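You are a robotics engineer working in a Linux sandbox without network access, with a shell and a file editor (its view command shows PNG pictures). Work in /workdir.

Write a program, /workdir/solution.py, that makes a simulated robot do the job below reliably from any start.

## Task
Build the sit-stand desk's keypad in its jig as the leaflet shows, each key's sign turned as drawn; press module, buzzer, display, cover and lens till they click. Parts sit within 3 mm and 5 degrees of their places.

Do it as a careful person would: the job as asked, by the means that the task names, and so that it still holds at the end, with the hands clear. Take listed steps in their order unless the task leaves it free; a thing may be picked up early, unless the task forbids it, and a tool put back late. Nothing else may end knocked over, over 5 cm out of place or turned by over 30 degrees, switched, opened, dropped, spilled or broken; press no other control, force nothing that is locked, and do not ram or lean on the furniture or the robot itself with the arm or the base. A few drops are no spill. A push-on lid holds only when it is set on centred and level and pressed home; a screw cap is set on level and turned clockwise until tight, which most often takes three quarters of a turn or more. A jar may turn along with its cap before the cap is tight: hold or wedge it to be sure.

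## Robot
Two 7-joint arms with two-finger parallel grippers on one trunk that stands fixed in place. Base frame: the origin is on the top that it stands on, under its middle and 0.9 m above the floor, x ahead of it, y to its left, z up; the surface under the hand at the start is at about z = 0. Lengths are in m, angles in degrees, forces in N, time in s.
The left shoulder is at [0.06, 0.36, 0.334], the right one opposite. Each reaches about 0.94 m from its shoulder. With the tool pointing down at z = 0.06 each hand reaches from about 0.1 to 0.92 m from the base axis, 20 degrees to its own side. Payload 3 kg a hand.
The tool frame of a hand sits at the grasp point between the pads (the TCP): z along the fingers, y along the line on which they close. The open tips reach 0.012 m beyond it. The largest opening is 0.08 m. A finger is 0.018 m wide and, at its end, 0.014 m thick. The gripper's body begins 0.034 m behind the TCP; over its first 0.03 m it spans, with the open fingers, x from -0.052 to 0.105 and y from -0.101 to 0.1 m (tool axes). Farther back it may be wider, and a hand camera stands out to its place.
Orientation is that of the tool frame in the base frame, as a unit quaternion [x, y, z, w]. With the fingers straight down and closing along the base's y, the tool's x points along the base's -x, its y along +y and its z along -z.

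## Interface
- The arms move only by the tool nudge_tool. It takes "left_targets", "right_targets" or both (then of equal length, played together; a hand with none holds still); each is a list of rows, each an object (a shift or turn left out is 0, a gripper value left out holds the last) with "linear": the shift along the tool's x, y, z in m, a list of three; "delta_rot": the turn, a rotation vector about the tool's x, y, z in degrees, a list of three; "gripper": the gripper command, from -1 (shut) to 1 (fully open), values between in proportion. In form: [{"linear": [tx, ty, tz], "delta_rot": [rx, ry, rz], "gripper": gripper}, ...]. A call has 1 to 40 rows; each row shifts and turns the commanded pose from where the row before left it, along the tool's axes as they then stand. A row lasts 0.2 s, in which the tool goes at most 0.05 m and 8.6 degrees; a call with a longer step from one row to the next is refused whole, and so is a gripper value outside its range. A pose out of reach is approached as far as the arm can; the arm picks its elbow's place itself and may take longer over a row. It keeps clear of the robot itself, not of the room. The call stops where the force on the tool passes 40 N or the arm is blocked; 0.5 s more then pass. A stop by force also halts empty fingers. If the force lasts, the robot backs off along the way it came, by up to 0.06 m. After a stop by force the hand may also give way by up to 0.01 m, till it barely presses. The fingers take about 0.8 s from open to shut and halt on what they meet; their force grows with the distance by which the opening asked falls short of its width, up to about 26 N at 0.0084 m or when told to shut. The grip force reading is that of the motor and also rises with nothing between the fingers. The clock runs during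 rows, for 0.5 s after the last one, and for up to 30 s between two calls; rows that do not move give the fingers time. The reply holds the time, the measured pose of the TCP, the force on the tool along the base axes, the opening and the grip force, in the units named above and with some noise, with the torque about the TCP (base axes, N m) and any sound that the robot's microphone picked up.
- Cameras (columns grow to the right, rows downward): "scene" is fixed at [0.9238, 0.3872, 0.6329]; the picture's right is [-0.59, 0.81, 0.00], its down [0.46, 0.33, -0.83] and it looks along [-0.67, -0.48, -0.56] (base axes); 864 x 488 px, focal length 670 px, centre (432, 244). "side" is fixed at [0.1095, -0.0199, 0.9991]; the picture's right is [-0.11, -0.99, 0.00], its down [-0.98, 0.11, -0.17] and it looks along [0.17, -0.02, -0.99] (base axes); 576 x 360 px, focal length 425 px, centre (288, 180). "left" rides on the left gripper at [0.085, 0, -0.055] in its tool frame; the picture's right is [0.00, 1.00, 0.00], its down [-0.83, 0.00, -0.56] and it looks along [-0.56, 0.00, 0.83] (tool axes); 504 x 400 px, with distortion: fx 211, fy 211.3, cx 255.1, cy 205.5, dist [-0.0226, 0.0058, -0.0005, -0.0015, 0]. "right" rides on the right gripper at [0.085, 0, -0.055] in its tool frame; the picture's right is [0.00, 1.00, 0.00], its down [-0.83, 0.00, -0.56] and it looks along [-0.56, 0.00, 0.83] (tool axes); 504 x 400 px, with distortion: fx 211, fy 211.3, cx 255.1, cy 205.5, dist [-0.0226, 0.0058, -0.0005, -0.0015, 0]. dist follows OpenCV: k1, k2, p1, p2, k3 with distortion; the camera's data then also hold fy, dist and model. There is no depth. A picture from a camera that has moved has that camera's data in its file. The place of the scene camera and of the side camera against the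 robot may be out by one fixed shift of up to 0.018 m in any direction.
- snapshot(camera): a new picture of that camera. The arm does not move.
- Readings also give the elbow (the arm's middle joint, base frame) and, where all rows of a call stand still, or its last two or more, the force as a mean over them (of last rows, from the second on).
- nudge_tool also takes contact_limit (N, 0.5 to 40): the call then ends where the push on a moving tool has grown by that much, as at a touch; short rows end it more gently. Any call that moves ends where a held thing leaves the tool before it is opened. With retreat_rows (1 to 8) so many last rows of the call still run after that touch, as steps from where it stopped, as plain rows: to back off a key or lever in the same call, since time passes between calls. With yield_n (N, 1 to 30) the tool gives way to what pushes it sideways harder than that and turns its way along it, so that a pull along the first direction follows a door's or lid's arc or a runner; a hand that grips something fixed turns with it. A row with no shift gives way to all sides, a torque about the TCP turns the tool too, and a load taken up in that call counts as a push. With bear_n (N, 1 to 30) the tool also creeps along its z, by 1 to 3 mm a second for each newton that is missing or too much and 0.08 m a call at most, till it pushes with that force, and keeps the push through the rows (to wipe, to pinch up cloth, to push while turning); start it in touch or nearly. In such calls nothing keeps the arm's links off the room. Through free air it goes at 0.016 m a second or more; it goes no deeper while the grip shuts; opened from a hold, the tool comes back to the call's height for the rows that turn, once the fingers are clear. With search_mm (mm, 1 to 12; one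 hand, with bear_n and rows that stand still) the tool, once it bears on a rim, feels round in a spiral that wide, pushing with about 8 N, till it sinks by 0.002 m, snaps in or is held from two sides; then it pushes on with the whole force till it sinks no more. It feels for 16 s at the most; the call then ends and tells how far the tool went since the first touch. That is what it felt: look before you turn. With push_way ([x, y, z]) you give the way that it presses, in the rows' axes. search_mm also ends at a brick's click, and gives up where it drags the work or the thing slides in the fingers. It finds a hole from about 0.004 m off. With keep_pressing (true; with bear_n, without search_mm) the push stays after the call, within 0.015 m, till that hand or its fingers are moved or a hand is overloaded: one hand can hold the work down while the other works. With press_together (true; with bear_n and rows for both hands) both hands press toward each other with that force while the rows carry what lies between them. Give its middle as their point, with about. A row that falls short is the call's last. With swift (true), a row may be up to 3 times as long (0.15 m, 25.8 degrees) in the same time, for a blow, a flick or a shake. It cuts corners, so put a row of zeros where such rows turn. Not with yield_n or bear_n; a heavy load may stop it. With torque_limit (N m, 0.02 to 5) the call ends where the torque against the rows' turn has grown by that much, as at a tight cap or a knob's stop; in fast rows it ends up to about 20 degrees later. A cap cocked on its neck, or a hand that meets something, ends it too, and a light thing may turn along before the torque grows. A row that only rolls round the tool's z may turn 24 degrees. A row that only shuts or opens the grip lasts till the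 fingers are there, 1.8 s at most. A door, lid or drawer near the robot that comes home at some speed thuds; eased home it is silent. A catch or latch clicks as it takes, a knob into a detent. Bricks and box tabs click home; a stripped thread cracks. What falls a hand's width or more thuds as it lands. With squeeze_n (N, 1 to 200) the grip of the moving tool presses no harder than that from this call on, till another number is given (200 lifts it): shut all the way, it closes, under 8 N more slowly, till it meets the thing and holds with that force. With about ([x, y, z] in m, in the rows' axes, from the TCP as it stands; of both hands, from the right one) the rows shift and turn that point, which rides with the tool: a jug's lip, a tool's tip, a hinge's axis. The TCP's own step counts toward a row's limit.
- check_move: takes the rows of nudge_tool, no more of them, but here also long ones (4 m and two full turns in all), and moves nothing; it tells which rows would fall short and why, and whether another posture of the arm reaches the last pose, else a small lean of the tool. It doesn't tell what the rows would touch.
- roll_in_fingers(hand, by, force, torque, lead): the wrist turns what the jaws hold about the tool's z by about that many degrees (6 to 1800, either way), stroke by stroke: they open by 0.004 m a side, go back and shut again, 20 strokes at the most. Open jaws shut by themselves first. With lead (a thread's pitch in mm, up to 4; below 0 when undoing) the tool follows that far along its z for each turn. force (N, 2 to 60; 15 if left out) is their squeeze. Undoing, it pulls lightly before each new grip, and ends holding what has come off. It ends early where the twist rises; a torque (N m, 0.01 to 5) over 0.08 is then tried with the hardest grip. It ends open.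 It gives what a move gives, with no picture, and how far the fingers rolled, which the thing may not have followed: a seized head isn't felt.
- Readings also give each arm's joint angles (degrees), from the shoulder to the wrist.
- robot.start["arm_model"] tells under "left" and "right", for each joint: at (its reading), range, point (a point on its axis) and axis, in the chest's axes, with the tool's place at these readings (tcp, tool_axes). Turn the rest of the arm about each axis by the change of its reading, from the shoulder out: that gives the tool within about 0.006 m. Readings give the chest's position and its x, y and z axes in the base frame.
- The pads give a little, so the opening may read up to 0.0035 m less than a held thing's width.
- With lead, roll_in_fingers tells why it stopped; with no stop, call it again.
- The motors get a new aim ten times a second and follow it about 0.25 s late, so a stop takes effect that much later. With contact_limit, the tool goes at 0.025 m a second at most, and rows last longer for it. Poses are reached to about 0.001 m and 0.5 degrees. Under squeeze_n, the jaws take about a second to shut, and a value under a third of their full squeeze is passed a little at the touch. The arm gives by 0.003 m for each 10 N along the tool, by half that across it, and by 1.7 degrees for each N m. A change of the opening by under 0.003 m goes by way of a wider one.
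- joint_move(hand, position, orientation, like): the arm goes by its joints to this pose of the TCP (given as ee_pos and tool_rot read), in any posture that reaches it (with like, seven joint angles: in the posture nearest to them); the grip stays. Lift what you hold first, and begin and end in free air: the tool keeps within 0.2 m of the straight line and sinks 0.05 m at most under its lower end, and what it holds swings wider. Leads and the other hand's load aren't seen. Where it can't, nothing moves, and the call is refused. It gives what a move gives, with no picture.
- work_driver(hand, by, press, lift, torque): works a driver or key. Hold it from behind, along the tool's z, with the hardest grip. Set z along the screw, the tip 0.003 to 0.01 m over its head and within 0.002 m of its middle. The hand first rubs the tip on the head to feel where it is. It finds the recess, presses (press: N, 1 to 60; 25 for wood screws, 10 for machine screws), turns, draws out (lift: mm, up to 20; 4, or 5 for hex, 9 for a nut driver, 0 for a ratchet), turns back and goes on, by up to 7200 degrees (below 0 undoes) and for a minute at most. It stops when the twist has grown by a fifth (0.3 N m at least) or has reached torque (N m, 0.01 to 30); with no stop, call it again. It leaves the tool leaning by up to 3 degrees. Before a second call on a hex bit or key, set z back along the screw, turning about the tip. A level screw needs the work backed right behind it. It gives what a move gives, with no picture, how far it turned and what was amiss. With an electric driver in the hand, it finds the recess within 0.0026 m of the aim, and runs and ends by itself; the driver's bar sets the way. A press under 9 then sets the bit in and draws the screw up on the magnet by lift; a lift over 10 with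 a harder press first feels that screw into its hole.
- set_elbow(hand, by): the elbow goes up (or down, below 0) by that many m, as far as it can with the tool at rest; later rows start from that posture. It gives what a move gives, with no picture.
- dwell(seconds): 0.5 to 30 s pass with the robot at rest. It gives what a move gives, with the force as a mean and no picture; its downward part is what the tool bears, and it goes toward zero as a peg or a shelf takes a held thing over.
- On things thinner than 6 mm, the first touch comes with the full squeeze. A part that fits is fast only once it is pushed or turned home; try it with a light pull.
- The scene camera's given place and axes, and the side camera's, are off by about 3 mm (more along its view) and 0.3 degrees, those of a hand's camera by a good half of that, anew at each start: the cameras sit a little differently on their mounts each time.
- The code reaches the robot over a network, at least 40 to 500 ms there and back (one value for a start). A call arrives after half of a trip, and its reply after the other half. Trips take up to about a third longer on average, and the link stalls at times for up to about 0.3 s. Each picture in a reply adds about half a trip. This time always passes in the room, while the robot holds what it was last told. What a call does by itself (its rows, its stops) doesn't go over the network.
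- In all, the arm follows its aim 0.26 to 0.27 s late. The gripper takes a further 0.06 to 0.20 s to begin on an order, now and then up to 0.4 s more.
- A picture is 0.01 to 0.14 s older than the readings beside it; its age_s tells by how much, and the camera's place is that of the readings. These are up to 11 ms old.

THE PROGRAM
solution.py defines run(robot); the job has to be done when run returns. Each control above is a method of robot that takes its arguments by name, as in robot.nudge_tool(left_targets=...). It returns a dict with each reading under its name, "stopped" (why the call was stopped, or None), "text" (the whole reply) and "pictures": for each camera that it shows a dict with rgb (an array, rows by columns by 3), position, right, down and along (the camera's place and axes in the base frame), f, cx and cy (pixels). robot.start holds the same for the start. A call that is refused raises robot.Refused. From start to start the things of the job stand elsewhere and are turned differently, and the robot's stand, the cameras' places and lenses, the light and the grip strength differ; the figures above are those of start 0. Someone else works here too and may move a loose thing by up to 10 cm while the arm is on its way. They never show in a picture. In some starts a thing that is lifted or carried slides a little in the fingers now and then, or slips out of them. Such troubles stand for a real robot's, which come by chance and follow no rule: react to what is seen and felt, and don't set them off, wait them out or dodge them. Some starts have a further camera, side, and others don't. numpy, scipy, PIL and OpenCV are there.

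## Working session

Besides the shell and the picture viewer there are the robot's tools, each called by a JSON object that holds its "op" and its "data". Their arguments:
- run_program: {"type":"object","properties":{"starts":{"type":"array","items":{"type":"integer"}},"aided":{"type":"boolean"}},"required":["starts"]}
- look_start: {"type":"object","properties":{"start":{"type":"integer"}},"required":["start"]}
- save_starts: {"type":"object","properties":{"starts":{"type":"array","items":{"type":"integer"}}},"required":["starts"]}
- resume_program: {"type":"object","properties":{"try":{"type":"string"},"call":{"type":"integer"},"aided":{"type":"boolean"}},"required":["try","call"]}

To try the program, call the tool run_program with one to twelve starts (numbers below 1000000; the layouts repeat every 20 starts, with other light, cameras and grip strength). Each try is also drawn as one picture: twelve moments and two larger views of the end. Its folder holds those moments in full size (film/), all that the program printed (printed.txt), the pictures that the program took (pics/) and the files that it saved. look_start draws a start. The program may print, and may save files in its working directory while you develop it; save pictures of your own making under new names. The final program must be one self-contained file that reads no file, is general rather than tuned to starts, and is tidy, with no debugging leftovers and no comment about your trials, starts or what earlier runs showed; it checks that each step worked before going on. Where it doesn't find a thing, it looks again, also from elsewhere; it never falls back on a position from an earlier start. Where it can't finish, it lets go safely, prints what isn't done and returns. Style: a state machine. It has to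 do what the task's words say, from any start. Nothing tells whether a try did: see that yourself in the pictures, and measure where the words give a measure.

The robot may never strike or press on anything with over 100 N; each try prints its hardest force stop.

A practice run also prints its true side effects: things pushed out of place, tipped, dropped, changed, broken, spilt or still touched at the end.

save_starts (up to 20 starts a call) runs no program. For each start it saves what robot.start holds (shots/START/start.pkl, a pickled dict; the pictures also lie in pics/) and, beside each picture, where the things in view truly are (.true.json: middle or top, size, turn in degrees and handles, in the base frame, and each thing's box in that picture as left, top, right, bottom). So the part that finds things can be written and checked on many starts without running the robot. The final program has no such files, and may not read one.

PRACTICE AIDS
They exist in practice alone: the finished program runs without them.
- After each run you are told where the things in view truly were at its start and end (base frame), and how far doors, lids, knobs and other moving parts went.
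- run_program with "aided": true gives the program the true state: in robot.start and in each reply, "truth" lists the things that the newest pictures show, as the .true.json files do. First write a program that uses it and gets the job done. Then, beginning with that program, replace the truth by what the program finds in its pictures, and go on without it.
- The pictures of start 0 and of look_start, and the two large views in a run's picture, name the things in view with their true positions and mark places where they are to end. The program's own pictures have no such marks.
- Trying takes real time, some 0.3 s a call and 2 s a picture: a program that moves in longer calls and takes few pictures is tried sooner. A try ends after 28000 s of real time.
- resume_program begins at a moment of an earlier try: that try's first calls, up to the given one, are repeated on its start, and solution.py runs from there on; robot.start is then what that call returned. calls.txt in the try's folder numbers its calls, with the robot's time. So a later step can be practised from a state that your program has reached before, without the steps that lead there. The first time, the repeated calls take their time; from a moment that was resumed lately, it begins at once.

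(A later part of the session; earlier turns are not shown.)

```bash
cd /workdir && cat src/e_bench.py src/f_arm.py
```

```text
# ---------------------------------------------------------------- the work place

TABLE = Block.of((-1000, 2000), (-2000, 2000), (-1000, TABLE_TOP / MM))
MAST = [Block.of((-30, 70), (-50, 50), (0, 50), round=True), Block.of((-5, 45), (-25, 25), (0, 900), round=True),
        Block.of((0, 97), (-27, 27), (100, 130))]
HAND = [Block.of((-24, 24), (-102, 102), (-50, -34)), Block.of((-33, 33), (-102, 102), (-110, -50)),
        Block.of((-52, -28), (-18, 18), (-82, -46)), Block.of((30, 112), (-26, 26), (-100, -46)),
        Block.of((-55, 55), (-55, 55), (-260, -100), round=True)]
SEARCH_ORDER = [(BOARD, COVER, FRAME), (LENS, SIT, STAND, DOME), (DISPLAY, MODULE, ARROW, BUZZER)]
FOUND = 0.47        # the least score at which a thing counts as seen


@cache
def hand_skin(opening_mm):
    """Points over the fingers and, with a margin, over the rest of the hand."""
    return np.concatenate([block.skin(2.5 * MM) for block in finger_blocks(opening_mm * MM)]
                          + [block.at(np.eye(4), 3 * MM).skin(9 * MM) for block in HAND])


def hand_points(opening, held=None, grip=None):
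    points = hand_skin(round(opening / MM))
    return points if held is None else np.r_[points, apply(grip, held.kind.shape.skin)]


def is_clear(points, blocks, margin):
    for block in blocks:
        top = block.pose[2, 3] + np.abs(block.pose[2, :3]) @ block.half
        low = points[points[:, 2] < top + margin]
        if len(low) and block.distance(low).min() < margin:
            return False
    return True


class Bench:
    """What is known of the work place."""

    def __init__(self):
        self.mat = self.leaflet = self.jig = None
        self.risers = []
        self.loose = []
        self.built = {}         # for each step that is done, its part
        self.mistaken = []      # things that a closer look did not bear out

    def assembly(self):
        return [] if self.jig is None else [Thing(JIG, self.jig), *self.built.values()]

    def place_of(self, step):
        """Where a step's part belongs, going by the part that guides it."""
        keypad = self.jig
        for other, thing in self.built.items():
            if thing.kind is step.guide:
                keypad = thing.pose @ inverse(other.pose)
        return flat_pose([*keypad[:2, 3], BOARD_SEAT], yaw_of(keypad)) @ step.pose

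    def line_up(self, guide, views, blocks):
        """Measures a guide anew, since the keypad has some play in its jig."""
        for thing in self.built.values():
            if thing.kind is guide:
                others = [block for other in self.built.values() if other is not thing for block in other.blocks(MM)]
                fit = fit_shape(guide.shape, thing.pose, views, (1, 1, 0.05, 0.02, 0.02, 0.3), (3, 2, 1.5), blocks + others)
                if fit.count > 40 and fit.score > 0.55:
                    thing.pose = fit.pose

    def measure_placed(self, step, views):
        """The part of a step as it lies at its place."""
        kind, shape = step.kind, step.kind.shape
        self.line_up(step.guide, views, shape.blocks_at(self.place_of(step), 2 * MM))
        place = self.place_of(step)
        blocks = [block for other, thing in self.built.items()
                  if other is not step and thing.kind not in (BOARD, COVER) for block in thing.blocks()]

        def fit_from(start):
            return fit_shape(shape, slide(shape, start, views, 2 * MM, blocks).pose, views,
                             (1, 1, 1, 3, 3, 2), (3, 2, 1.5), blocks)

        fit = max((fit_from(shifted(place, rise * MM * Z)) for rise in (0, 2, 4, 6)),
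                  key=lambda fit: fit.score - 10 * abs(fit.pose[2, 3] - place[2, 3]))
        turned = [fit_from(shape.turned(fit.pose, rotation)) for rotation in lookalikes(kind)[1:] if rotation[2, 2] > 0]
        fit = max([fit] + [other for other in turned if other.score > fit.score + 0.05], key=lambda fit: fit.score)
        return Thing(kind, fit.pose, fit.score * min(1.0, 0.3 + 1.4 * colour_share(kind, fit.pose, views, blocks)))

    def offset(self, step, thing):
        """How far a thing is from a step's place: sideways, upward, and its turn or tilt in degrees."""
        pose = inverse(self.place_of(step)) @ thing.pose
        yaw = wrap(yaw_of(pose), step.kind.period) if step.kind.period else 0
        return np.linalg.norm(pose[:2, 3]), pose[2, 3], max(abs(yaw), tilt_of(pose))

    def solids(self, but=None, grow=0.0):
        """The blocks of the jig and of all parts."""
        return [block for thing in self.assembly() + self.loose if thing is not but
                for block in thing.blocks(grow if thing in self.loose else 0.0)]

    def obstacles(self, but=None):
        standing = [block.at(np.eye(4), 3 * MM) for block in [*MAST, self.leaflet] if block]
        return [block for block in [TABLE, self.mat] if block] + self.risers + standing + self.solids(but, 1 * MM)

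    def missing(self):
        kinds = [step.kind for step in STEPS if step not in self.built]
        for thing in self.loose:
            if thing.kind in kinds:
                kinds.remove(thing.kind)
        return kinds

    def beyond_mat(self, place):
        """How far a place lies outside the mat's outline, and the direction away from the mat."""
        distances = self.mat.distance(np.r_[place[:2], -1] + MM * np.array([NEITHER, X, Y]))
        return distances[0], unit(np.r_[distances[1:] - distances[0], 0])

    def supports(self, kind, place, but=None):
        """The levels and slopes on which a thing may rest at a place."""
        radius = kind.shape.size.max() / 2 + 4 * MM
        slopes = (12, 24) if kind.small else (4, 9)
        beyond, outward = self.beyond_mat(place)
        found = []
        if beyond < radius:
            found += [(MAT_TOP, NEITHER)] + [(MAT_TOP + RISER, NEITHER)] * (kind in RISERS)
        if beyond > -radius:
            found.append((TABLE_TOP, NEITHER))
        if abs(beyond) < radius:
            found += [(TABLE_TOP, np.cross(Z, outward) * slope) for slope in slopes]
        tops = {round(block.pose[2, 3] + block.half[2], 3) for block in self.solids(but) + self.risers
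                if block.distance(np.r_[place[:2], block.pose[2, 3]][None])[0] < 0.6 * radius}
        found += [(top, NEITHER) for top in tops]
        if tops:
            found += [(level, axis * slopes[0] * 1.5) for level in (found[0][0], *sorted(tops)[:2])
                      for axis in (X, Y, -X, -Y)]
        return found

    def restings(self, kind, eye, point, rotation, but=None):
        """The poses in which a thing may rest whose top is seen from an eye toward a point."""
        poses = []
        for level, slope in self.supports(kind, point, but):
            leaning = turn(slope) @ rotation
            top = 2 * apply(kind.shape.resting(point, leaning, level), kind.shape.centre)[2] - level
            place = eye + (point - eye) * (eye[2] - top) / (eye[2] - point[2])
            poses.append(kind.shape.resting(place, leaning, level))
        return poses

    def guesses(self, kind, count, views, top, taken):
        sightings = [sighting for rest in rests_of(kind) for sighting in top.candidates(kind, rest, count, taken)]
        return [recognise(kind, self.restings(kind, eye, point, rotation), best_views(point, views))
                for eye, point, rotation in sightings if best_views(point, views)]

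    def find_jig(self, views):
        guesses = self.guesses(JIG, 2, views, TopView(views, JIG_TOP), [self.leaflet])
        best = max(guesses, key=lambda guess: guess.score, default=None)
        if best is None or best.score < 0.6:
            return None
        return flat_pose([*best.pose[:2, 3], JIG_TOP], -90 + wrap(yaw_of(best.pose) + 90, 180))

    def search(self, views, kinds, on_things=False):
        """Looks for one thing for each entry of kinds, and adds those that it finds."""
        top, kinds = TopView(views, 17 * MM), list(kinds)
        for group in SEARCH_ORDER:
            covered = [thing for thing in self.assembly() + self.loose if not on_things or thing.kind.small]
            taken = [self.leaflet] + [block for thing in covered for block in thing.blocks(-2 * MM * on_things)]
            guesses = [guess for kind in group if kind in kinds
                       for guess in self.guesses(kind, kinds.count(kind) + 1 + 2 * kind.small, views, top, taken)]
            for guess in sorted(guesses, key=lambda guess: -guess.score):
                others = [thing for thing in self.assembly() + self.loose if thing.kind is not FRAME or not on_things]
                others += [thing for thing in self.mistaken if thing.kind is guess.kind]
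                if guess.score > FOUND and guess.kind in kinds and not any(map(guess.overlaps, others)):
                    kinds.remove(guess.kind)
                    self.add(guess)

    def add(self, thing):
        self.loose.append(thing)
        if thing.kind in RISERS and abs(thing.pose[2, 3] - MAT_TOP - RISER) < 2 * MM and tilt_of(thing.pose) < 2:
            if self.beyond_mat(thing.centre)[0] < 0 and np.linalg.norm(thing.centre - self.jig[:3, 3]) > 0.06:
                self.risers += [block.at(thing.pose) for block in RISERS[thing.kind]]

    def measure(self, thing, views):
        """Measures a loose thing anew, from close pictures. Tells whether it is still there."""
        kind, centre = thing.kind, thing.centre
        blocks = self.solids(but=thing)
        upright = [turn(Z, yaw_of(thing.pose))] if tilt_of(thing.pose) < 45 else []
        starts = [thing.pose] + [kind.shape.resting(centre, rotation, level) for rotation in upright
                                 for level, slope in self.supports(kind, centre, thing) if not slope.any()]
        best = recognise(kind, starts, views, blocks, 4 * MM)
        if best.score < 0.6 or tilt_of(best.pose) > 5:
            top = TopView(views, centre[2] + kind.shape.size[2] / 2, centre, kind.shape.size[0] / 2 + 0.03)
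            for rest in rests_of(kind):
                for eye, point, rotation in top.candidates(kind, rest, 1, self.solids(but=thing)):
                    guess = recognise(kind, self.restings(kind, eye, point, rotation, thing), views, blocks, 4 * MM)
                    if guess.score > best.score + 0.03:
                        best = guess
        thing.pose, thing.score = best.pose, best.score
        return best.score > FOUND

    def drop_vanished(self, views):
        """Forgets the loose things that the pictures should show and do not."""
        for thing in list(self.loose):
            near = [view for view in best_views(thing.centre, views) if np.linalg.norm(view.eye - thing.centre) < 0.2]
            if near:
                fit = fit_shape(thing.kind.shape, thing.pose, near, (2, 2, 1, 2, 2, 3), blocks=self.solids(but=thing))
                if fit.count > 30 and fit.score < 0.25:
                    self.loose.remove(thing)


# ---------------------------------------------------------------- arms

DOWN = np.diag([-1.0, 1.0, -1.0])
GIVE = 0.3 * MM         # of the arm, along the tool, for each newton
WRIST_BACK, WRIST_ASIDE = 0.21, 0.088       # where the wrist lies from the TCP
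FOLDED, STRETCHED = 0.215, 0.8              # how near to the shoulder and how far from it the wrist gets


class Trouble(Exception):
    """A step did not go as planned; the job takes it up again."""


def tool_pose(position, yaw, pitch=0.0):
    """The tool pointing down; a pitch above zero lifts the camera's side."""
    return make_pose(position, turn(Z, yaw) @ turn(Y, pitch) @ DOWN)


def looking_at(point, yaw, pitch, distance):
    """The tool pose from which the hand's camera looks straight at a point."""
    tool = tool_pose(NEITHER, yaw, pitch)
    return shifted(tool, point - apply(tool @ CAMERA, distance * Z))


def backed_off(tool, distance):
    return shifted(tool, -distance * tool[:3, 2])


class Arm:
    """One arm: keeps track of its commanded pose and turns poses into rows."""

    def __init__(self, robot, side):
        self.robot, self.side = robot, side
        self.sign = 1 if side == 'left' else -1
        start = robot.start
        self.shoulder = np.array(start['chest position']) + start['arm_model'][side]['point'][0]
        self.rest = tool_pose((0.3, 0.62 * self.sign, 0.2), 0)
        self.mount = Mount()
        self.clicks = 0
        self.read(start)
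        self.aim, self.width = self.pose, self.opening

    def read(self, reply):
        self.stopped = reply.get('stopped') or ''
        self.pose = make_pose(reply[self.side + '_ee_pos'],
                              Rotation.from_quat(reply[self.side + '_tool_rot']).as_matrix())
        self.opening = reply[self.side + '_opening']
        self.force = np.array(reply[self.side + '_force'])
        self.clicks += sum(str(reply.get('heard')).count(sound) for sound in ('snap', 'click'))

    @property
    def resting(self):
        return gap_between(self.pose, self.rest)[0] < 0.03

    def wrist(self, pose):
        """A pose as yaw, lean and twist; the yaw is counted the way that the wrist can get there."""
        lean = swing(-Z, pose[:3, 2])
        yaw = yaw_of(make_pose(rotation=turn(-lean) @ pose[:3, :3] @ DOWN))
        reach = pose[:3, 3] - self.shoulder
        middle = np.degrees(np.arctan2(reach[1], reach[0])) - 45 * self.sign
        return middle + wrap(yaw - middle), lean, abs(wrap(yaw - middle))

    def effort(self, pose):
        """How awkward a pose is for the arm; beyond 10 it is not worth trying."""
        reach = apply(pose, -WRIST_BACK * Z) - self.shoulder
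        bases = self.shoulder[:2] * [[1, 1], [1, -1]]

        def passes(post):
            along = np.clip((post - bases[0]) @ reach[:2] / (reach[:2] @ reach[:2]), 0, 1)
            return np.linalg.norm(bases[0] + along * reach[:2] - post)

        fold = (reach @ reach + WRIST_ASIDE ** 2 - FOLDED ** 2) / (
            2 * WRIST_ASIDE * np.linalg.norm(np.cross(reach, pose[:3, 2])) + 1e-9)
        if fold < 0.6 or np.linalg.norm(reach) > STRETCHED or passes(MAST[1].pose[:2, 3]) < 0.1:
            return np.inf
        room = np.linalg.norm(apply(pose, hand_points(FULL_OPENING))[:, None, :2] - bases, axis=2).min()
        tightness = (max(0, 1 - fold) / 0.2, max(0, 0.1 - room) / 0.008, max(0, 0.195 - passes(bases[1])) / 0.018)
        return (np.square(tightness).sum() + (self.wrist(pose)[2] / 150) ** 4
                + ((np.linalg.norm(reach[:2]) - 0.44) / 0.3) ** 2)

    def course(self, start, goal):
        """Points from start to goal: a straight line, bent where it comes near the arm's own base."""
        points = np.linspace(start, goal, 41) - self.shoulder
        radii = np.hypot(points[:, 0], points[:, 1])
        points[:, :2] *= np.maximum(1, min(0.33, radii[0], radii[-1]) / radii)[:, None]
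        return points + self.shoulder

    def path(self, start, goals, step, turn_step=7.5):
        poses = []
        for goal in goals:
            (yaw0, lean0, _), (yaw1, lean1, _) = self.wrist(start), self.wrist(goal)
            distance, angle = gap_between(start, goal)
            if angle < 30 and distance < 0.1:
                yaw1 = yaw0 + wrap(yaw1 - yaw0)
            course = self.course(start[:3, 3], goal[:3, 3])
            length = 40 * np.linalg.norm(np.diff(course, axis=0), axis=1).max()
            sweep = abs(yaw1 - yaw0) + np.linalg.norm(lean1 - lean0)
            count = max(1, int(np.ceil(max(length / step, sweep / turn_step) - 1e-6)))
            for t in np.arange(1, count + 1) / count:
                rotation = turn(lean0 + t * (lean1 - lean0)) @ turn(Z, yaw0 + t * (yaw1 - yaw0)) @ DOWN
                poses.append(make_pose([np.interp(40 * t, np.arange(41), c) for c in course.T], rotation))
            start = goal
        return poses

    @staticmethod
    def rows(start, poses):
        steps = [inverse(a) @ b for a, b in zip([start] + poses, poses)]
        return [{'linear': s[:3, 3].tolist(), 'delta_rot': turn_of(s[:3, :3]).tolist()} for s in steps]

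    def send(self, rows, end, **options):
        """Runs rows that should end at a pose. Tells whether they did."""
        reply = self.robot.nudge_tool(**{self.side + '_targets': rows}, **options)
        self.read(reply)
        distance, angle = gap_between(self.pose, end)
        self.aim = end if not self.stopped and distance < 3 * MM and angle < 1 else self.pose
        return not self.stopped and distance < 12 * MM and angle < 4

    def move(self, *goals, step=0.04, **options):
        poses = self.path(self.aim, goals, step)
        for first in range(0, len(poses), 40):
            piece = poses[first:first + 40]
            if not self.send(self.rows(self.aim, piece), piece[-1], **options):
                return False
        return True

    def can_reach(self, *goals):
        rows = self.rows(self.aim, self.path(self.aim, goals, 0.1, 45))
        try:
            reply = self.robot.check_move(**{self.side + '_targets': rows})
        except self.robot.Refused:
            return False
        return 'short' not in reply['text']

    def settle(self, goal, gains=(0.7, 0.45, 0.3)):
        """Brings the tool onto a goal close by. It lands with some scatter, so the corrections fade."""
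        for gain in gains:
            miss = goal[:3, 3] - self.pose[:3, 3]
            twist = turn_of(goal[:3, :3] @ self.pose[:3, :3].T)
            self.move(make_pose(self.aim[:3, 3] + gain * miss, turn(gain * twist) @ self.aim[:3, :3]))

    def feel(self, shift, limit=3, step=2 * MM):
        """Shifts the tool slowly. Tells whether it got there without a touch."""
        return self.move(shifted(self.aim, shift), step=step, contact_limit=limit)

    def bear(self, force, shifts=(NEITHER,) * 8, **options):
        """Pushes along the fingers with a force while the tool shifts, then eases off where it has got to."""
        self.send([{'linear': (shift @ self.aim[:3, :3]).tolist()} for shift in shifts], self.aim,
                  bear_n=force, **options)
        if not self.stopped:
            push = max(0.0, -self.force @ self.pose[:3, 2])
            self.send([{'linear': [0, 0, -GIVE * push]}], self.pose)

    def wiggle(self, centre, radius):
        """Bears lightly on the work and circles round a place, so that a part on a rim drops in."""
        circle = [centre + radius * turn(Z, angle) @ X for angle in range(0, 361, 30)]
        self.bear(3, np.diff([self.pose[:3, 3], *[centre] * 3, *circle, *[centre] * 3], axis=0) * [1, 1, 0])

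    def set_width(self, width):
        self.width = float(np.clip(width, 0, FULL_OPENING))
        self.send([{'gripper': 2 * self.width / FULL_OPENING - 1}, {}, {}], self.aim)

    def look(self):
        picture = self.robot.snapshot(camera=self.side)['pictures'][self.side]
        return View(picture, self.pose, self.width, self.mount)
```

```bash
cd /workdir && cat src/c_vision.py src/d_search.py
```

```text
# ---------------------------------------------------------------- pictures and edge fitting

CAMERA = make_pose((0.085, 0, -0.055), turn(Y, -34.25) @ turn(Z, 90))
FULL_OPENING = 0.08
TIP = 12 * MM


def finger_blocks(opening):
    """The two fingers in the tool frame."""
    inner = opening / MM / 2
    return [Block.of((-wide, wide), (side * (inner + near), side * (inner + far)), span)
            for wide, near, far, span in ((9, 0, 14, (-7, 12)), (10, 6, 21, (-18, -3)), (11, 8, 28, (-34, -18)))
            for side in (-1, 1)]


@dataclass
class Mount:
    """What is known of one hand camera's errors."""
    error: np.ndarray = field(default_factory=lambda: np.zeros(7))      # shift, turn and scale in its own frame
    offsets: list = field(default_factory=list)                         # its stated places against the tool's
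    white: np.ndarray = field(default_factory=lambda: np.ones(3))       # the table's colour in its pictures

    def balance(self, views):
        pixels = np.concatenate([view.rgb[:250:5, ::5].reshape(-1, 3) for view in views])
        by_blue = pixels[np.argsort(pixels[:, 2] / (pixels[:, 0] + 1))]
        self.white = np.median(by_blue[len(pixels) // 12:len(pixels) // 3], axis=0)


def likeness(rgb, colour):
    """From 0 to 1: how much white-balanced pixels look like a colour, in shade or with some gloss."""
    rgb = np.maximum(rgb, 0) + 0.02
    hue = np.stack([np.log(rgb[..., 0] / rgb[..., 1]), np.log(rgb[..., 2] / rgb[..., 1])], -1)
    strength = np.hypot(*colour[:2])
    along = np.array(colour[:2]) / strength
    return np.exp(-((hue @ along - strength) / (0.08 + 0.35 * strength)) ** 2
                  - ((hue @ [-along[1], along[0]]) / (0.07 + 0.15 * strength)) ** 2
                  - ((np.log(rgb.mean(-1)) - colour[2]) / 0.8) ** 2)


def grain_of(rgb, faint):
    """Each spot's edge direction as a doubled angle, with a strength that levels off at 1."""
    tone = np.log(np.maximum(rgb, 0) + 0.1).astype(np.float32)
    slope = cv2.Sobel(tone, -1, 1, 0, scale=1 / 8) + 1j * cv2.Sobel(tone, -1, 0, 1, scale=1 / 8)
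    doubled = (slope ** 2).sum(-1)
    doubled /= np.abs(doubled) + faint ** 2
    return np.stack([doubled.real, doubled.imag], -1)


class View:
    """One picture of a hand camera, with the pose of the tool that carried it."""

    def __init__(self, picture, tool, opening, mount):
        self.rgb = cv2.GaussianBlur(np.asarray(picture['rgb'], np.float32), (0, 0), 0.5)
        axes = Rotation.from_matrix(np.c_[picture['right'], picture['down'], picture['along']])
        self.stated = make_pose(picture['position'], axes.as_matrix())
        self.focal = np.array([picture['f'], picture.get('fy', picture['f'])])
        self.centre = np.array([picture['cx'], picture['cy']])
        self.distortion = np.array(picture.get('dist', np.zeros(5)), float)
        self.mount = mount
        mount.offsets.append(self.stated[:3, 3] - (tool @ CAMERA)[:3, 3])
        self.remount()
        self.open = np.zeros(self.rgb.shape[:2], np.uint8)
        self.open[4:-4, 4:-4] = 1
        for block in [*finger_blocks(opening), Block.of((-24, 22), (-102, 102), (-60, -34))]:
            outline = self.project(block.at(self.tool, 1.0 * MM).skin(0.03))
            cv2.fillConvexPoly(self.open, cv2.convexHull(outline.round().astype(np.int32)), 0)

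    def remount(self):
        """Takes over what the mount knows by now."""
        error, nominal = self.mount.error, shifted(self.stated, -np.median(self.mount.offsets, axis=0))
        self.tool = nominal @ inverse(CAMERA)
        self.camera = nominal @ make_pose(error[:3], turn(error[3:6]))
        self.eye = self.camera[:3, 3]
        self.zoom = 1 + error[6]

    @cached_property
    def grain(self):
        return grain_of(self.rgb / self.mount.white, 0.12)

    def project(self, points):
        local = (np.asarray(points) - self.eye) @ self.camera[:3, :3]
        depth = np.maximum(local[..., 2], 1e-3)
        x, y = np.clip(local[..., 0] / depth, -3, 3), np.clip(local[..., 1] / depth, -3, 3)
        k1, k2, p1, p2, k3 = self.distortion
        r2 = np.minimum(x * x + y * y, 3)
        radial = 1 + r2 * (k1 + r2 * (k2 + r2 * k3))
        bent = np.stack([x * radial + 2 * p1 * x * y + p2 * (r2 + 2 * x * x),
                         y * radial + p1 * (r2 + 2 * y * y) + 2 * p2 * x * y], -1)
        return bent * self.focal * self.zoom + self.centre

    def rays(self, pixels):
        plain = (np.asarray(pixels, float).reshape(-1, 1, 2) - self.centre) / (self.focal * self.zoom)
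        ideal = cv2.undistortPoints(plain, np.eye(3), self.distortion)[:, 0]
        return unit(np.c_[ideal, np.ones(len(ideal))] @ self.camera[:3, :3].T)

    def sample(self, pixels):
        pixels = np.asarray(pixels, np.float32)
        return cv2.remap(self.rgb, pixels[..., 0], pixels[..., 1], cv2.INTER_CUBIC, None, cv2.BORDER_REPLICATE)

    def colours(self, points):
        pixels = self.project(points if points.ndim == 3 else points[None])
        return self.sample(pixels).reshape(points.shape) / self.mount.white

    def shows(self, points, blocks=()):
        pixels = np.clip(self.project(points).round().astype(int), 0, np.array(self.open.shape[::-1]) - 1)
        shown = self.open[pixels[..., 1], pixels[..., 0]] > 0
        for block in blocks:
            shown &= ~block.hides(points, self.eye)
        return shown

    def outline(self, shape, pose, blocks):
        """A shape's edge points that show in the picture, their pixels and the way the edges run there."""
        points, tangents = shape.seen_from(apply(inverse(pose), self.eye))
        shown = self.shows(apply(pose, points), blocks)
        pixels = self.project(apply(pose, points[shown]))
        return points[shown], pixels, unit(self.project(apply(pose, (points + 1e-4 * tangents)[shown])) - pixels)

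    def find_edges(self, pixels, along, reach):
        """Looks across each model edge: where the picture's edge lies, its normal and its strength."""
        normals = np.c_[-along[:, 1], along[:, 0]]
        steps = np.arange(-reach - 1, reach + 1.01, 0.25)
        across = pixels[:, None] + normals[:, None] * steps[:, None]
        profile = sum(self.sample(across + k * along[:, None]) for k in (-1, 0, 1)) / 3
        slope = np.linalg.norm(profile[:, 4:] - profile[:, :-4], axis=2)
        before, middle, after = slope[:, :-2], slope[:, 1:-1], slope[:, 2:]
        steps = steps[3:-3]
        peaks = np.where((middle > before) & (middle >= after), middle, 0)
        best = np.arange(len(pixels)), (np.sqrt(peaks) * np.exp(-(steps / reach) ** 2)).argmax(1)
        bend = np.minimum(before[best] - 2 * middle[best] + after[best], -1e-6)
        offsets = steps[best[1]] + 0.25 * np.clip(0.5 * (before[best] - after[best]) / bend, -1, 1)
        return pixels + normals * offsets[:, None], normals, peaks[best]


@dataclass
class Fit:
    pose: np.ndarray
    score: float
    count: int

    @property
    def evidence(self):
        """Grows with each edge point that is found and falls with each one that is missing."""
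        return self.count * (self.score - 0.3)


def slide(shape, start, views, reach, blocks=(), axes=(X, Y)):
    """Tries all shifts along two axes up to a reach, for where the pictures' edges run most like the shape's."""
    centre = apply(start, shape.centre)
    step = min(np.linalg.norm(view.eye - centre) / view.focal[0] for view in views)
    ticks = np.linspace(-reach, reach, 2 * int(reach / step) + 1)
    shifts = np.stack(np.meshgrid(ticks, ticks), -1).reshape(-1, 2) @ axes
    total, count = np.zeros(len(shifts)), 0
    for view in views:
        _, pixels, along = view.outline(shape, start, blocks)
        if len(pixels):
            moved = pixels + (view.project(centre + shifts) - view.project(centre))[:, None]
            doubled = -(along @ [1, 1j]) ** 2
            grain = cv2.remap(view.grain, moved.astype(np.float32), None, cv2.INTER_LINEAR)
            total += grain.reshape(len(shifts), -1) @ np.c_[doubled.real, doubled.imag].ravel()
            count += len(pixels)
    return Fit(shifted(start, shifts[total.argmax()]), total.max() / max(count, 1), count)


def fit_shape(shape, start, views, freedom, reaches=(5, 3, 2, 1.5), blocks=(), axes=np.eye(3), mount=None):
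    """Moves a shape until its edges lie on the pictures' edges.

    freedom holds how far it may plausibly be from start: three shifts (mm) and three turns
    (degrees) along axes. If mount is given, the camera's mount is fitted too.
    The score is the share of the edge points that found a clear edge right under them.
    """
    scale = np.r_[np.array(freedom[:3]) * MM, freedom[3:]]
    if mount is not None:
        scale = np.r_[scale, [3 * MM] * 3, [0.3] * 3, 0.002]
        first_error = mount.error
    pivot = apply(start, shape.centre)

    def pose_for(state):
        change = state * scale
        if mount is not None:
            mount.error = first_error + change[6:]
            for view in views:
                view.remount()
        rotation = turn(axes @ change[3:6])
        return make_pose(pivot - rotation @ pivot + axes @ change[:3], rotation) @ start

    def misses(state):
        pose = pose_for(state)
        return np.concatenate([((view.project(apply(pose, points)) - found) * normals).sum(1)
                               for view, points, found, normals in matches])

    state = np.zeros(len(scale))
    for reach in reaches:
        pose, matches, strengths = pose_for(state), [], []
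        for view in views:
            points, pixels, along = view.outline(shape, pose, blocks)
            if len(points):
                found, normals, strength = view.find_edges(pixels, along, reach)
                matches.append((view, points, found, normals))
                strengths.append(strength)
        if not matches:
            return Fit(pose, 0.0, 0)
        trust = np.clip((np.concatenate(strengths) - 2) / 8, 0, 1)
        miss = misses(state)
        slopes = np.stack([(misses(state + step) - miss) / 1e-3 for step in 1e-3 * np.eye(len(state))], 1)
        change = np.zeros(len(state))
        for width in (reach / 2, reach / 3, reach / 4, reach / 4):
            weights = trust / (1 + ((miss + slopes @ change) / width) ** 2) / (2 * width) ** 2
            weighted = slopes.T * weights
            change = -np.linalg.solve(weighted @ slopes + np.eye(len(state)), weighted @ miss + state)
        state = state + change
    score = np.mean(trust * np.exp(-(misses(state) / 0.8) ** 2))
    return Fit(pose_for(state), float(score), len(trust))


# ---------------------------------------------------------------- finding things in pictures

CUBE_TURNS = Rotation.create_group('O').as_matrix().round()
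LEAFLET_SIZE = (420, 320)


@dataclass(eq=False)
class Thing:
    kind: Kind
    pose: np.ndarray
    score: float = 0.0

    @property
    def centre(self):
        return apply(self.pose, self.kind.shape.centre)

    def blocks(self, grow=0.0):
        return self.kind.shape.blocks_at(self.pose, grow)

    def distance_to(self, other):
        points = np.r_[apply(self.pose, self.kind.shape.skin), [self.centre]]
        return min(block.distance(points).min() for block in other.blocks())

    def overlaps(self, other):
        return min(self.distance_to(other), other.distance_to(self)) < -2.5 * MM


class TopView:
    """Pictures laid flat on one level; each spot comes from the picture that sees it most steeply."""
    CELL = 1.5 * MM
    FLATTEST = 0.55

    def __init__(self, views, level, around=None, reach=0.22):
        middles = np.array([view.eye[:2] for view in views] if around is None else [around[:2]])
        self.level = level
        self.low = np.maximum(middles.min(0) - reach, (0.06, -0.6))
        high = np.minimum(middles.max(0) + reach, (0.6, 0.6))
        xs, ys = (np.arange(a, b, self.CELL) for a, b in zip(self.low, high))
        points = np.stack(np.broadcast_arrays(xs[None], ys[:, None], level), -1)
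        self.rgb = np.ones(points.shape, np.float32)
        self.grain = np.zeros((*points.shape[:2], 2), np.float32)
        self.eyes = np.zeros(points.shape) + Z
        steepest = np.full(points.shape[:2], self.FLATTEST)
        for view in views:
            shown = cv2.erode(view.shows(points).astype(np.uint8), np.ones((3, 3)))
            steep = shown * unit(view.eye - points)[..., 2]
            rgb, better = view.colours(points).astype(np.float32), steep > steepest
            self.rgb[better], self.eyes[better], steepest[better] = rgb[better], view.eye, steep[better]
            self.grain[better] = grain_of(rgb, 0.1)[better]
        self.grain = cv2.GaussianBlur(self.grain, (0, 0), 0.7)
        self.seen = steepest > self.FLATTEST

    def place(self, cells):
        return self.low + np.asarray(cells) * self.CELL

    def match(self, shape, rotation):
        """For each spot, how well the shape's outline fits with its centre there."""
        points, tangents = shape.seen_from(shape.centre + rotation.T @ [0.02, 0.02, 1])
        cells = np.round((points - shape.centre) @ rotation[:2].T / self.CELL).astype(int)
        doubled = -(tangents @ rotation[:2].T @ [1, 1j]) ** 2
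        reach = np.abs(cells).max(0)
        stencil = np.zeros(2 * reach[::-1] + 1, complex)
        np.add.at(stencil, tuple((cells + reach).T[::-1]), doubled / np.abs(doubled).sum())
        return sum(cv2.filter2D(self.grain[..., i], -1, part.astype(np.float32), borderType=cv2.BORDER_CONSTANT)
                   for i, part in enumerate((stencil.real, stencil.imag)))

    def candidates(self, kind, rest, count, taken=()):
        """The likeliest sightings (eye, point, rotation) of a thing that lies with one of its sides up."""
        size = np.abs(rest) @ kind.shape.size
        if abs(size[0] - size[1]) > 2 * MM:
            period = 180 if kind.small else kind.period
        else:
            period = 90 if kind.period else 1
        yaws = np.arange(0, period, min(15, 0.4 / size[:2].max()))
        matches = np.array([self.match(kind.shape, turn(Z, yaw) @ rest) for yaw in yaws])
        width = int(size[:2].min() / self.CELL) | 1
        colour = cv2.blur(cv2.dilate(likeness(self.rgb, kind.colour).astype(np.float32), np.ones((5, 5))), (width, width))
        score = matches.max(0) * np.sqrt(np.clip(colour / 0.5, 0.1, 1))
        for block in taken:
            outline = (block.skin(0.01)[:, :2] - self.low) / self.CELL
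            cv2.fillConvexPoly(score, cv2.convexHull(outline.round().astype(np.int32)), 0)
        peaks = np.argwhere((score == cv2.dilate(score, np.ones((width, width)))) & (score > 0.08))
        peaks = sorted(peaks, key=lambda cell: -score[tuple(cell)])[:count]
        return [(self.eyes[row, column], np.r_[self.place((column, row)), self.level],
                 turn(Z, yaws[matches[:, row, column].argmax()]) @ rest) for row, column in peaks]


def locate_mat(views):
    top = TopView(views, MAT_TOP)
    mask = ((likeness(top.rgb, MAT_COLOUR) > 0.4) & top.seen).astype(np.uint8)
    _, labels, stats, _ = cv2.connectedComponentsWithStats(cv2.morphologyEx(mask, cv2.MORPH_OPEN, np.ones((5, 5))))
    large = 1 + np.flatnonzero(stats[1:, cv2.CC_STAT_AREA] * top.CELL ** 2 > 0.04 ** 2)
    if not len(large):
        return None
    centre, size, yaw = cv2.minAreaRect(np.argwhere(np.isin(labels, large))[:, ::-1].astype(np.float32))
    return Block(flat_pose([*top.place(centre), MAT_TOP - 1], yaw), np.r_[(np.array(size) + 1) * top.CELL / 2, 1])


def locate_leaflet(first, second):
    """The leaflet's stand as a block behind its printed face, from two pictures of it."""
    sift = cv2.SIFT_create(contrastThreshold=0.015)
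    (spots1, marks1), (spots2, marks2) = (
        sift.detectAndCompute(cv2.cvtColor(view.rgb, cv2.COLOR_RGB2GRAY).astype(np.uint8), view.open)
        for view in (first, second))
    pairs = [a for a, b in cv2.BFMatcher().knnMatch(marks1, marks2, k=2) if a.distance < 0.85 * b.distance]
    rays1 = first.rays([spots1[pair.queryIdx].pt for pair in pairs])
    rays2 = second.rays([spots2[pair.trainIdx].pt for pair in pairs])
    across, base = np.cross(rays1, rays2), second.eye - first.eye
    lengths = (np.cross(base, rays2) * across).sum(1) / ((across ** 2).sum(1) + 1e-12)
    points = first.eye + rays1 * lengths[:, None]
    points = points[(np.abs(unit(across) @ base) < 3 * MM) & (lengths > 0) & (lengths < 0.7) & (points[:, 2] > 0.03)]
    if len(points) < 12:
        return None
    triples = points[np.random.default_rng(0).integers(len(points), size=(500, 3))]
    normals = unit(np.cross(triples[:, 1] - triples[:, 0], triples[:, 2] - triples[:, 0]))
    near = np.abs(normals @ points.T - (normals * triples[:, 0]).sum(1, keepdims=True)) < 3 * MM
    face = points[near[(near.sum(1) * (np.abs(normals[:, 0]) > 0.5)).argmax()]]
    if len(face) < 12:
        return None
    normal = np.linalg.svd(face - face.mean(0))[2][2]
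    normal *= np.sign(normal[0])
    sideways = unit(np.cross(Z, normal))
    pose = make_pose(face.mean(0), np.c_[normal, sideways, np.cross(normal, sideways)])
    span = apply(inverse(pose), face)[:, 1] / MM
    foot = -pose[2, 3] / pose[2, 2] / MM
    width, height = LEAFLET_SIZE
    return Block.of((0, 100), (span.max() - width, span.min() + width), (foot, foot + height)).at(pose)


def rests_of(kind):
    """The ways in which a thing can lie, the flat one first."""
    if not kind.small:
        return [np.eye(3)]
    square = abs(kind.shape.size[0] - kind.shape.size[1]) < MM
    return [np.eye(3), turn(X, 90)] + ([] if square else [turn(Y, 90)])


@cache
def lookalikes(kind):
    """The turns that leave a thing's rough outline as it is, but not the thing itself."""
    found = []
    for rotation in sorted(CUBE_TURNS, key=lambda r: -np.trace(r) - 10 * r[2, 2]):
        same_outline = abs(rotation[2, 2]) == 1 and np.allclose(np.abs(rotation) @ kind.shape.size, kind.shape.size)
        is_new = all((other.T @ rotation)[2, 2] < 1 or wrap(yaw_of(other.T @ rotation), kind.period or 90)
                     for other in found)
        if same_outline and is_new and (rotation[2, 2] > 0 or kind.small or kind is FRAME):
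            found.append(rotation)
    return found


def colour_share(kind, pose, views, blocks=()):
    """From 0 to 1: how well the better half of a thing's surface shows its colour."""
    points = apply(pose, kind.body.at(np.eye(4), -min(1.2 * MM, kind.body.half.min())).skin(kind.body.half.max() / 4))
    shares = []
    for view in views:
        shown = points[view.shows(points, blocks)]
        if len(shown) > 5:
            values = np.sort(likeness(view.colours(shown), kind.colour))
            shares.append(values[len(values) // 2:].mean())
    return max(shares, default=0.0)


def best_views(point, views, count=3):
    shown = [view for view in views if view.shows(point + 5 * MM * np.array([X, -X, Y, -Y])).all()]
    return sorted(shown, key=lambda view: np.linalg.norm(view.eye - point))[:count]


def lies_flat(pose):
    return np.abs(pose[2, :3]).max() > 0.999


def recognise(kind, starts, views, blocks=(), reach=6 * MM):
    """The thing of a kind that best explains the pictures near some rough poses."""
    shape = kind.shape
    slid = [slide(shape, shape.turned(start, rotation), views, reach, blocks)
            for start in starts for rotation in lookalikes(kind)]
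    fits = [fit_shape(shape, rough.pose, views,
                      (2, 2, 0.2, 0.02, 0.02, 6) if lies_flat(rough.pose) else (2, 2, 1.5, 6, 6, 6), (3, 2, 1.5), blocks)
            for rough in sorted(slid, key=lambda fit: -fit.evidence)[:6]]
    fit = max(fits, key=lambda fit: fit.evidence * (1.1 if lies_flat(fit.pose) else 1))
    freer = fit_shape(shape, fit.pose, views, (1, 1, 1, 4, 4, 3), (2, 1.5), blocks)
    if freer.score > fit.score + 0.06:
        fit = freer
    return Thing(kind, fit.pose, fit.score * min(1.0, 0.3 + 1.4 * colour_share(kind, fit.pose, views, blocks)))
```

```bash
cd /workdir && cat dev/st.py dev/p1.py dev/ed.py dev/trace.py dev/recorder.py dev/mk.sh dev/summ.py dev/lib.py; ls runs | tail -20
```

```text
# bench from a run's states.pkl
exec(open('/workdir/dev/lib.py').read())
from calls import load
ALL={s.kind.name:s.kind for s in STEPS}
def states(d):
    f=open(d+'/states.pkl','rb'); out=[]
    while True:
        try: out.append(pickle.load(f))
        except EOFError: return out
def rundir(a): return _g.glob('/workdir/runs/'+a.replace(':','_start'))[0]
class Rb: start=pickle.load(open('/workdir/shots/0/start.pkl','rb'))
def bench_at(d,n):
    s=[s for s in states(d) if s[0]<=n][-1]; b=Bench()
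    b.loose=[Thing(ALL[k],p,sc) for k,p,sc in s[2]]
    b.built={STEPS[i]:Thing(STEPS[i].kind,p) for i,p in s[3].items()}; b.jig=s[4]
    b.mat,b.leaflet,*b.risers=[Block(**v) for v in s[5]]
    arms=[Arm(Rb,'right'),Arm(Rb,'left')]
    for a,(e,o,w) in zip(arms,s[6]): a.pose=a.aim=a.rest; a.mount.error=e; a.mount.offsets=[o]*99; a.mount.white=w
    return b,arms
def view_at(c,i,arms):
    n,kw,r=c[i]; side=kw['camera']; j=max(k for k in range(i) if side+'_ee_pos' in c[k][2] and c[k][0]!='check_move')
    return View(r['pictures'][side],tool_of(c[j][2],side),c[j][2][side+'_opening'],arms[side=='left'].mount)
def why(b,pts,but=None):
    names={id(TABLE):'table',id(b.mat):'mat'}
    for i,bl in enumerate(b.obstacles(but)):
        d=bl.distance(pts)
        if d.min()<0.0004: print('    hits',names.get(id(bl),i),np.round(bl.pose[:3,3]*1e3),np.round(bl.half*1e3),'by %.1f'%(d.min()*1e3),'at',np.round(pts[d.argmin()]*1e3))
# offline planning on true layouts
exec(open('/workdir/dev/lib.py').read())
import json
KINDS={'circuit board':BOARD,'radio module':MODULE,'buzzer':BUZZER,'height display':DISPLAY,'key dome':DOME,'key frame':FRAME,'arrow keycap':ARROW,'sit keycap':SIT,'stand keycap':STAND,'keypad cover':COVER,'display lens':LENS}
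def true_things(s):
    T={}
    for f in _g.glob(f'/workdir/shots/{s}/pics/*.true.json'):
        for t in json.load(open(f))['things']:
            if t['name'] in KINDS: T[t['name'],tuple(t['centre'])]=t
    return list(T.values())
def bench_of(s):
    b=Bench(); T=true_things(s)
    bd=[t for t in T if t['name']=='circuit board'][0]['centre']
    b.jig=flat_pose((bd[0]-.18,bd[1]-.135,JIG_TOP),-90)
    b.mat=Block(flat_pose((b.jig[0,3]+0.09,b.jig[1,3],MAT_TOP-1),0),np.array([.16,.31,1.]))
    for t in T:
        k=KINDS[t['name']]
        b.loose.append(Thing(k,k.shape.resting(np.array(t['centre']),turn(Z,t['yaw']),t['foot_top_z'][0]+0.0008)))
    return b
class Rb: start=pickle.load(open('/workdir/shots/0/start.pkl','rb'))
arms=[Arm(Rb,'right'),Arm(Rb,'left')]
for a in arms: a.pose=a.aim=a.rest
if __name__=='__main__':
  for s in map(int,sys.argv[1:]):
    b=bench_of(s); pl=Planner(b,arms)
    for th in b.loose:
        r=np.hypot(th.centre[0]-.06,abs(th.centre[1])-.36)
        if r>0.2: continue
        step=next(st for st in STEPS if st.kind is th.kind); t0=time.time()
        out=[]
        for name,plans in(('direct',pl.direct_plans(step,[th])),('shift',pl.shifting_plans([th])),('aside',pl.shifting_plans([th],ASIDES))):
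            L=list(itertools.islice(plans,3))
            if L: out.append(name+' '+' '.join('%s:%.1f/e%.1f/p%.0f/o%.0f'%(p.arm.side[0],p.cost,p.arm.effort(p.grasp),tilt_of(p.grasp@make_pose(rotation=DOWN)),p.opening*1e3) for p in L[:2]))
            if L and L[0].arm.effort(L[0].grasp)<2.5: break
        print(s,th.kind.name,'r=%.3f'%r,' | '.join(out),'%.1fs'%(time.time()-t0))
def sub(path,old,new,count=1):
    s=open(path).read(); assert s.count(old)>=1,(path,old); open(path,'w').write(s.replace(old,new,count))
def between(path,a,b,new):
    s=open(path).read(); i=s.index(a); j=s.index(b,i+1) if b else len(s); open(path,'w').write(s[:i]+new+s[j:])


# ================= development only: logs the states
def pp(P): return ' '.join('%.2f'%v for v in np.r_[P[:3,3]*1e3,turn_of(P[:3,:3]@turn(Z,-yaw_of(P)))[:2],yaw_of(P)])
def _wrap(cls,name,after=None,before=None):
    f=getattr(cls,name)
    def g(*a,**k):
        b=before(*a,**k) if before else None
        r=f(*a,**k)
        if after: after(r,b,*a,**k)
        return r
    setattr(cls,name,g)
def _state_before(name):
    def f(job):
        globals()['JOB']=job
        log(f'{name} #{REC._n} t={REC.clock} cpu={_time.process_time():.0f} {job.arm.side} {job.step.kind.name if job.step else ""}')
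        if name in('CHOOSE_GRASP','NEXT_STEP'):
            _pickle.dump((REC._n,name,[(t.kind.name,t.pose,t.score) for t in job.bench.loose],{STEPS.index(s):t.pose for s,t in job.bench.built.items()},job.bench.jig,[vars(b) for b in (job.bench.mat,job.bench.leaflet,*job.bench.risers)],[(a.mount.error,np.median(a.mount.offsets,axis=0),a.mount.white) for a in job.arms]),_STATES); _STATES.flush()
    return f
_STATES=open('states.pkl','wb')
for _s in State:
    if _s is not State.END: _wrap(Job,_s.name.lower(),before=_state_before(_s.name))
_wrap(Job,'choose_grasp',after=lambda r,b,j: r in(State.PICK,State.INSPECT) and log('   plan',j.plan.arm.side,j.plan.thing.kind.name,'direct' if j.plan.seat is not None else 'shift','cost %.1f'%j.plan.cost,'open %.0f'%(j.plan.opening*1e3),'grasp',pp(j.plan.grasp@make_pose(rotation=DOWN))))
_wrap(Job,'calibrate',after=lambda r,b,j: log('   jig',pp(r),j.arm.mount.error*[1e3,1e3,1e3,1,1,1,1e2]))
_wrap(Bench,'add',after=lambda r,b,s,t: log('   found',t.kind.name,pp(t.pose),'%.2f'%t.score))
_wrap(Bench,'measure',before=lambda s,t,v:t.pose,after=lambda r,b,s,t,v: log('   measure',t.kind.name,pp(t.pose),'%.2f'%t.score,'moved %.1f'%(np.linalg.norm(t.pose[:3,3]-b[:3,3])*1e3),len(v)))
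_wrap(Bench,'drop_vanished',before=lambda s,v:list(s.loose),after=lambda r,b,s,v:[log('   vanished',t.kind.name,pp(t.pose)) for t in b if t not in s.loose])
_wrap(Bench,'measure_placed',after=lambda r,b,s,st,v: log('   placed',st.kind.name,pp(inverse(s.place_of(st))@r.pose),'%.2f'%r.score,len(v)))
_wrap(Bench,'line_up',after=lambda r,b,s,g,v,bl:[log('   guide',g.name,pp(inverse(s.jig)@t.pose)) for t in s.built.values() if t.kind is g])
def _z(j):
    if j.held and j.plan.seat is not None and _STATE_NOW()=='insert': return pp(inverse(j.bench.place_of(j.step))@j.arm.pose@j.grip@inverse(j.plan.seat)@j.step.pose)
    return pp(j.arm.pose@make_pose(rotation=DOWN))
def _STATE_NOW():
    import sys
    f=sys._getframe()
    while f:
        if f.f_code.co_name=='insert': return 'insert'
        f=f.f_back
for _n in('feel','bear'):
    _wrap(Arm,_n,after=lambda r,b,a,*x,_n=_n,**k: log('  ',_n,r,x[0] if _n=='bear' else '',k or '',_z(JOB),a.force))
_wrap(Arm,'settle',after=lambda r,b,a,g,**k: log('   settle',np.round((a.pose[:3,3]-g[:3,3])*1e3,1),'%.1f'%gap_between(a.pose,g)[1]))
_wrap(Arm,'set_width',after=lambda r,b,a,w: w==0 and log('   closed %.1f'%(a.opening*1e3)))
_fit=fit_shape
def fit_shape(shape,start,views,freedom,*a,**k):
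    r=_fit(shape,start,views,freedom,*a,**k)
    if freedom[1]==0.2: _G.append((r,views[0]))
    return r
_G=[]
def _grip(r,b,j,v):
    if _G:
        for f in (_G[0][0],max((g[0] for g in _G[1:]),key=lambda f:f.score)):
            c=j.held.kind.shape.centre; e=v.tool@j.grip
            log('   inhand',np.round(v.tool[:3,:3].T@(apply(f.pose,c)-apply(e,c))*1e3,1),np.round(v.tool[:3,:3].T@turn_of(f.pose[:3,:3]@e[:3,:3].T),1),'%.2f'%f.score,f.count)
    _G.clear()
_wrap(Job,'measure_held',after=_grip)
_print=print
def print(*a):
    log('PRINT',*a); _print(*[str(x)[:110] for x in a])


# ================= development only
import pickle as _pickle, traceback as _tb, time as _time
_LOG = open('log.txt', 'w', buffering=1) if not globals().get('_OFFLINE') else None
def log(*a):
    _print(*[np.round(x, 4).tolist() if isinstance(x, np.ndarray) else (round(float(x), 4) if isinstance(x, float) else x) for x in a], file=_LOG)
class _Rec:
    def __init__(s, robot):
        s._r = robot; s.start = robot.start; s.Refused = robot.Refused; s._n = 0; s.clock = 0
        s._f = open('calls.pkl', 'wb'); _pickle.dump(robot.start, s._f)
    def __getattr__(s, name):
        def call(**kw):
            r = getattr(s._r, name)(**kw); s._n += 1
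            _pickle.dump((name, kw, r), s._f); s._f.flush()
            lines = [l for l in r['text'].split('\n') if not l.startswith(('left_', 'right_', 'chest', 'clock', 'taken', 'left joints', 'right joints'))]
            lines = [l for l in lines if 'changed by as much' not in l and not l.startswith('stops so far')]
            if lines and name != 'snapshot' and not (name == 'check_move' and 'short' not in r['text']):
                log(f'   [{s._n} {name[:5]}]', ' | '.join(lines)[:(130 if name == 'check_move' else 260)])
            s.last = r; s.clock = r.get('clock', s.clock)
            if r.get('truth'): s.truth = r['truth']
            return r
        return call
_run = run
def run(robot):
    rec = _Rec(robot); t0 = _time.time(); c0 = _time.process_time()
    globals()['REC'] = rec
    try:
        _run(rec)
    except Exception:
        log(_tb.format_exc()); _print(_tb.format_exc()[-600:])
    log('real s', round(_time.time() - t0), 'cpu s', round(_time.process_time() - c0), 'calls', rec._n)
#!/bin/bash
cd /workdir; dev/build.sh src/[a-z]_*.py dev/trace.py dev/recorder.py
# compact summary of runs: per step time, states, prints
import sys,re,glob
from collections import Counter
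for d in [d for a in sys.argv[1:] for d in sorted(glob.glob(f'/workdir/runs/{a}*'))]:
    L=open(d+'/log.txt').read().split('\n'); print('==',d.split('/')[-1],L[-2] if len(L)>1 else '')
    cur=None; out=[]
    for i,l in enumerate(L):
        m=re.match(r'([A-Z_]+) #(\d+) t=([\d.]+) cpu=\d+ (\w+) ?(.*)',l)
        if m:
            if m[1]=='NEXT_STEP' or cur is None:
                if cur: cur['t1']=float(m[3])
                cur=dict(t0=float(m[3]),t1=None,c=Counter(),name='survey',p=[],line=i+1,w=0,chk=0,placed=''); out.append(cur)
            elif m[5]: cur['name']=m[5]+'/'+m[4][0]
            cur['c'][m[1]]+=1; cur['t1']=float(m[3])
        elif cur:
            if l.startswith('PRINT'): cur['p'].append(f'L{i+1}:'+l[6:].split(': ',1)[-1][:48])
            elif l.startswith('   bear None 3'): cur['w']+=1
            elif 'search_mm' in l: cur['w']+=10
            elif ' check]' in l: cur['chk']+=1
            elif l.startswith('Traceback'): cur['p'].append('CRASH '+' | '.join(x.strip() for x in L[i:] if x.strip())[-420:])
    s=[]
    for c in out:
        x={k:v for k,v in c['c'].items() if k in('SEARCH','LAY_DOWN','PRESS','RECOVER') or k in('INSPECT','INSERT','CARRY','SURVEY') and v>1}
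        txt='%s %.0f'%(c['name'].replace('key ','').replace('circuit ','').replace('radio ','').replace(' key',''),c['t1']-c['t0'])+(' w%d'%c['w'] if c['w'] else '')+(' c%d'%c['chk'] if c['chk']>5 else '')
        if x or c['p']: txt+=' [L%d '%c['line']+' '.join(f'{k[:5]}{v}' for k,v in x.items())+(' '+'; '.join(c['p'][:5]) if c['p'] else '')+']'
        s.append(txt)
    print('  '+', '.join(s))
# offline access to the program's library
import glob as _g, pickle, sys, time
_OFFLINE=True
for _f in sorted(_g.glob('/workdir/src/[a-z]_*.py')):
    pass
_src=''.join(open(f).read() for f in sorted(_g.glob('/workdir/src/[a-z]_*.py')))
open('/tmp/libsrc.py','w').write(_src)
exec(compile(_src,'/tmp/libsrc.py','exec'))
sys.path.insert(0,'/workdir/dev')
from mont import mont, lab
NAMES={'circuit board':'board','radio module':'module','buzzer':'buzzer','height display':'display','key dome':'dome','key frame':'frame','arrow keycap':'arrow','sit keycap':'sit','stand keycap':'stand','keypad cover':'cover','display lens':'lens'}
def pp(P): return ' '.join('%.2f'%v for v in np.r_[P[:3,3]*1e3,turn_of(P[:3,:3]@turn(Z,-yaw_of(P)))[:2],yaw_of(P)])
def tool_of(r,side): return make_pose(r[side+'_ee_pos'],Rotation.from_quat(r[side+'_tool_rot']).as_matrix())
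def draw(view,items,centre=None,half=45,z=5,gain=1.6,blocks=()):
    """items: list of (shape,pose). zoomed crop with the model's edge points"""
    c=view.project(np.array([items[0][1][:3,3] if centre is None else centre]))[0]
    hx,hy=(half,half) if np.isscalar(half) else half
    M=np.array([[z,0,hx*z-z*c[0]],[0,z,hy*z-z*c[1]]],float)
    im=cv2.convertScaleAbs(cv2.warpAffine(view.rgb[:,:,::-1].copy(),M,(int(2*hx*z),int(2*hy*z)),flags=cv2.INTER_CUBIC),alpha=gain)
    for shape,pose in items:
        if shape is None: continue
        p,t=shape.seen_from(apply(inverse(pose),view.eye)); p=apply(pose,p)
        if not len(p): continue
        sh=view.shows(p,blocks)
        for (u,v),s in zip(view.project(p),sh):
            cv2.circle(im,(int(round((z*u+M[0,2]))),int(round(z*v+M[1,2]))),1,(0,0,255) if s else (255,0,0),-1)
    return im
011_start24
012_start22
012_start24
012_start25
012_start27
012_start29
012_start33
012_start34
012_start37
013_start20
013_start21
014_start20
015_start20
015_start21
016_start21
016_start22
017_start20
017_start21
017_start23
017_start39
```

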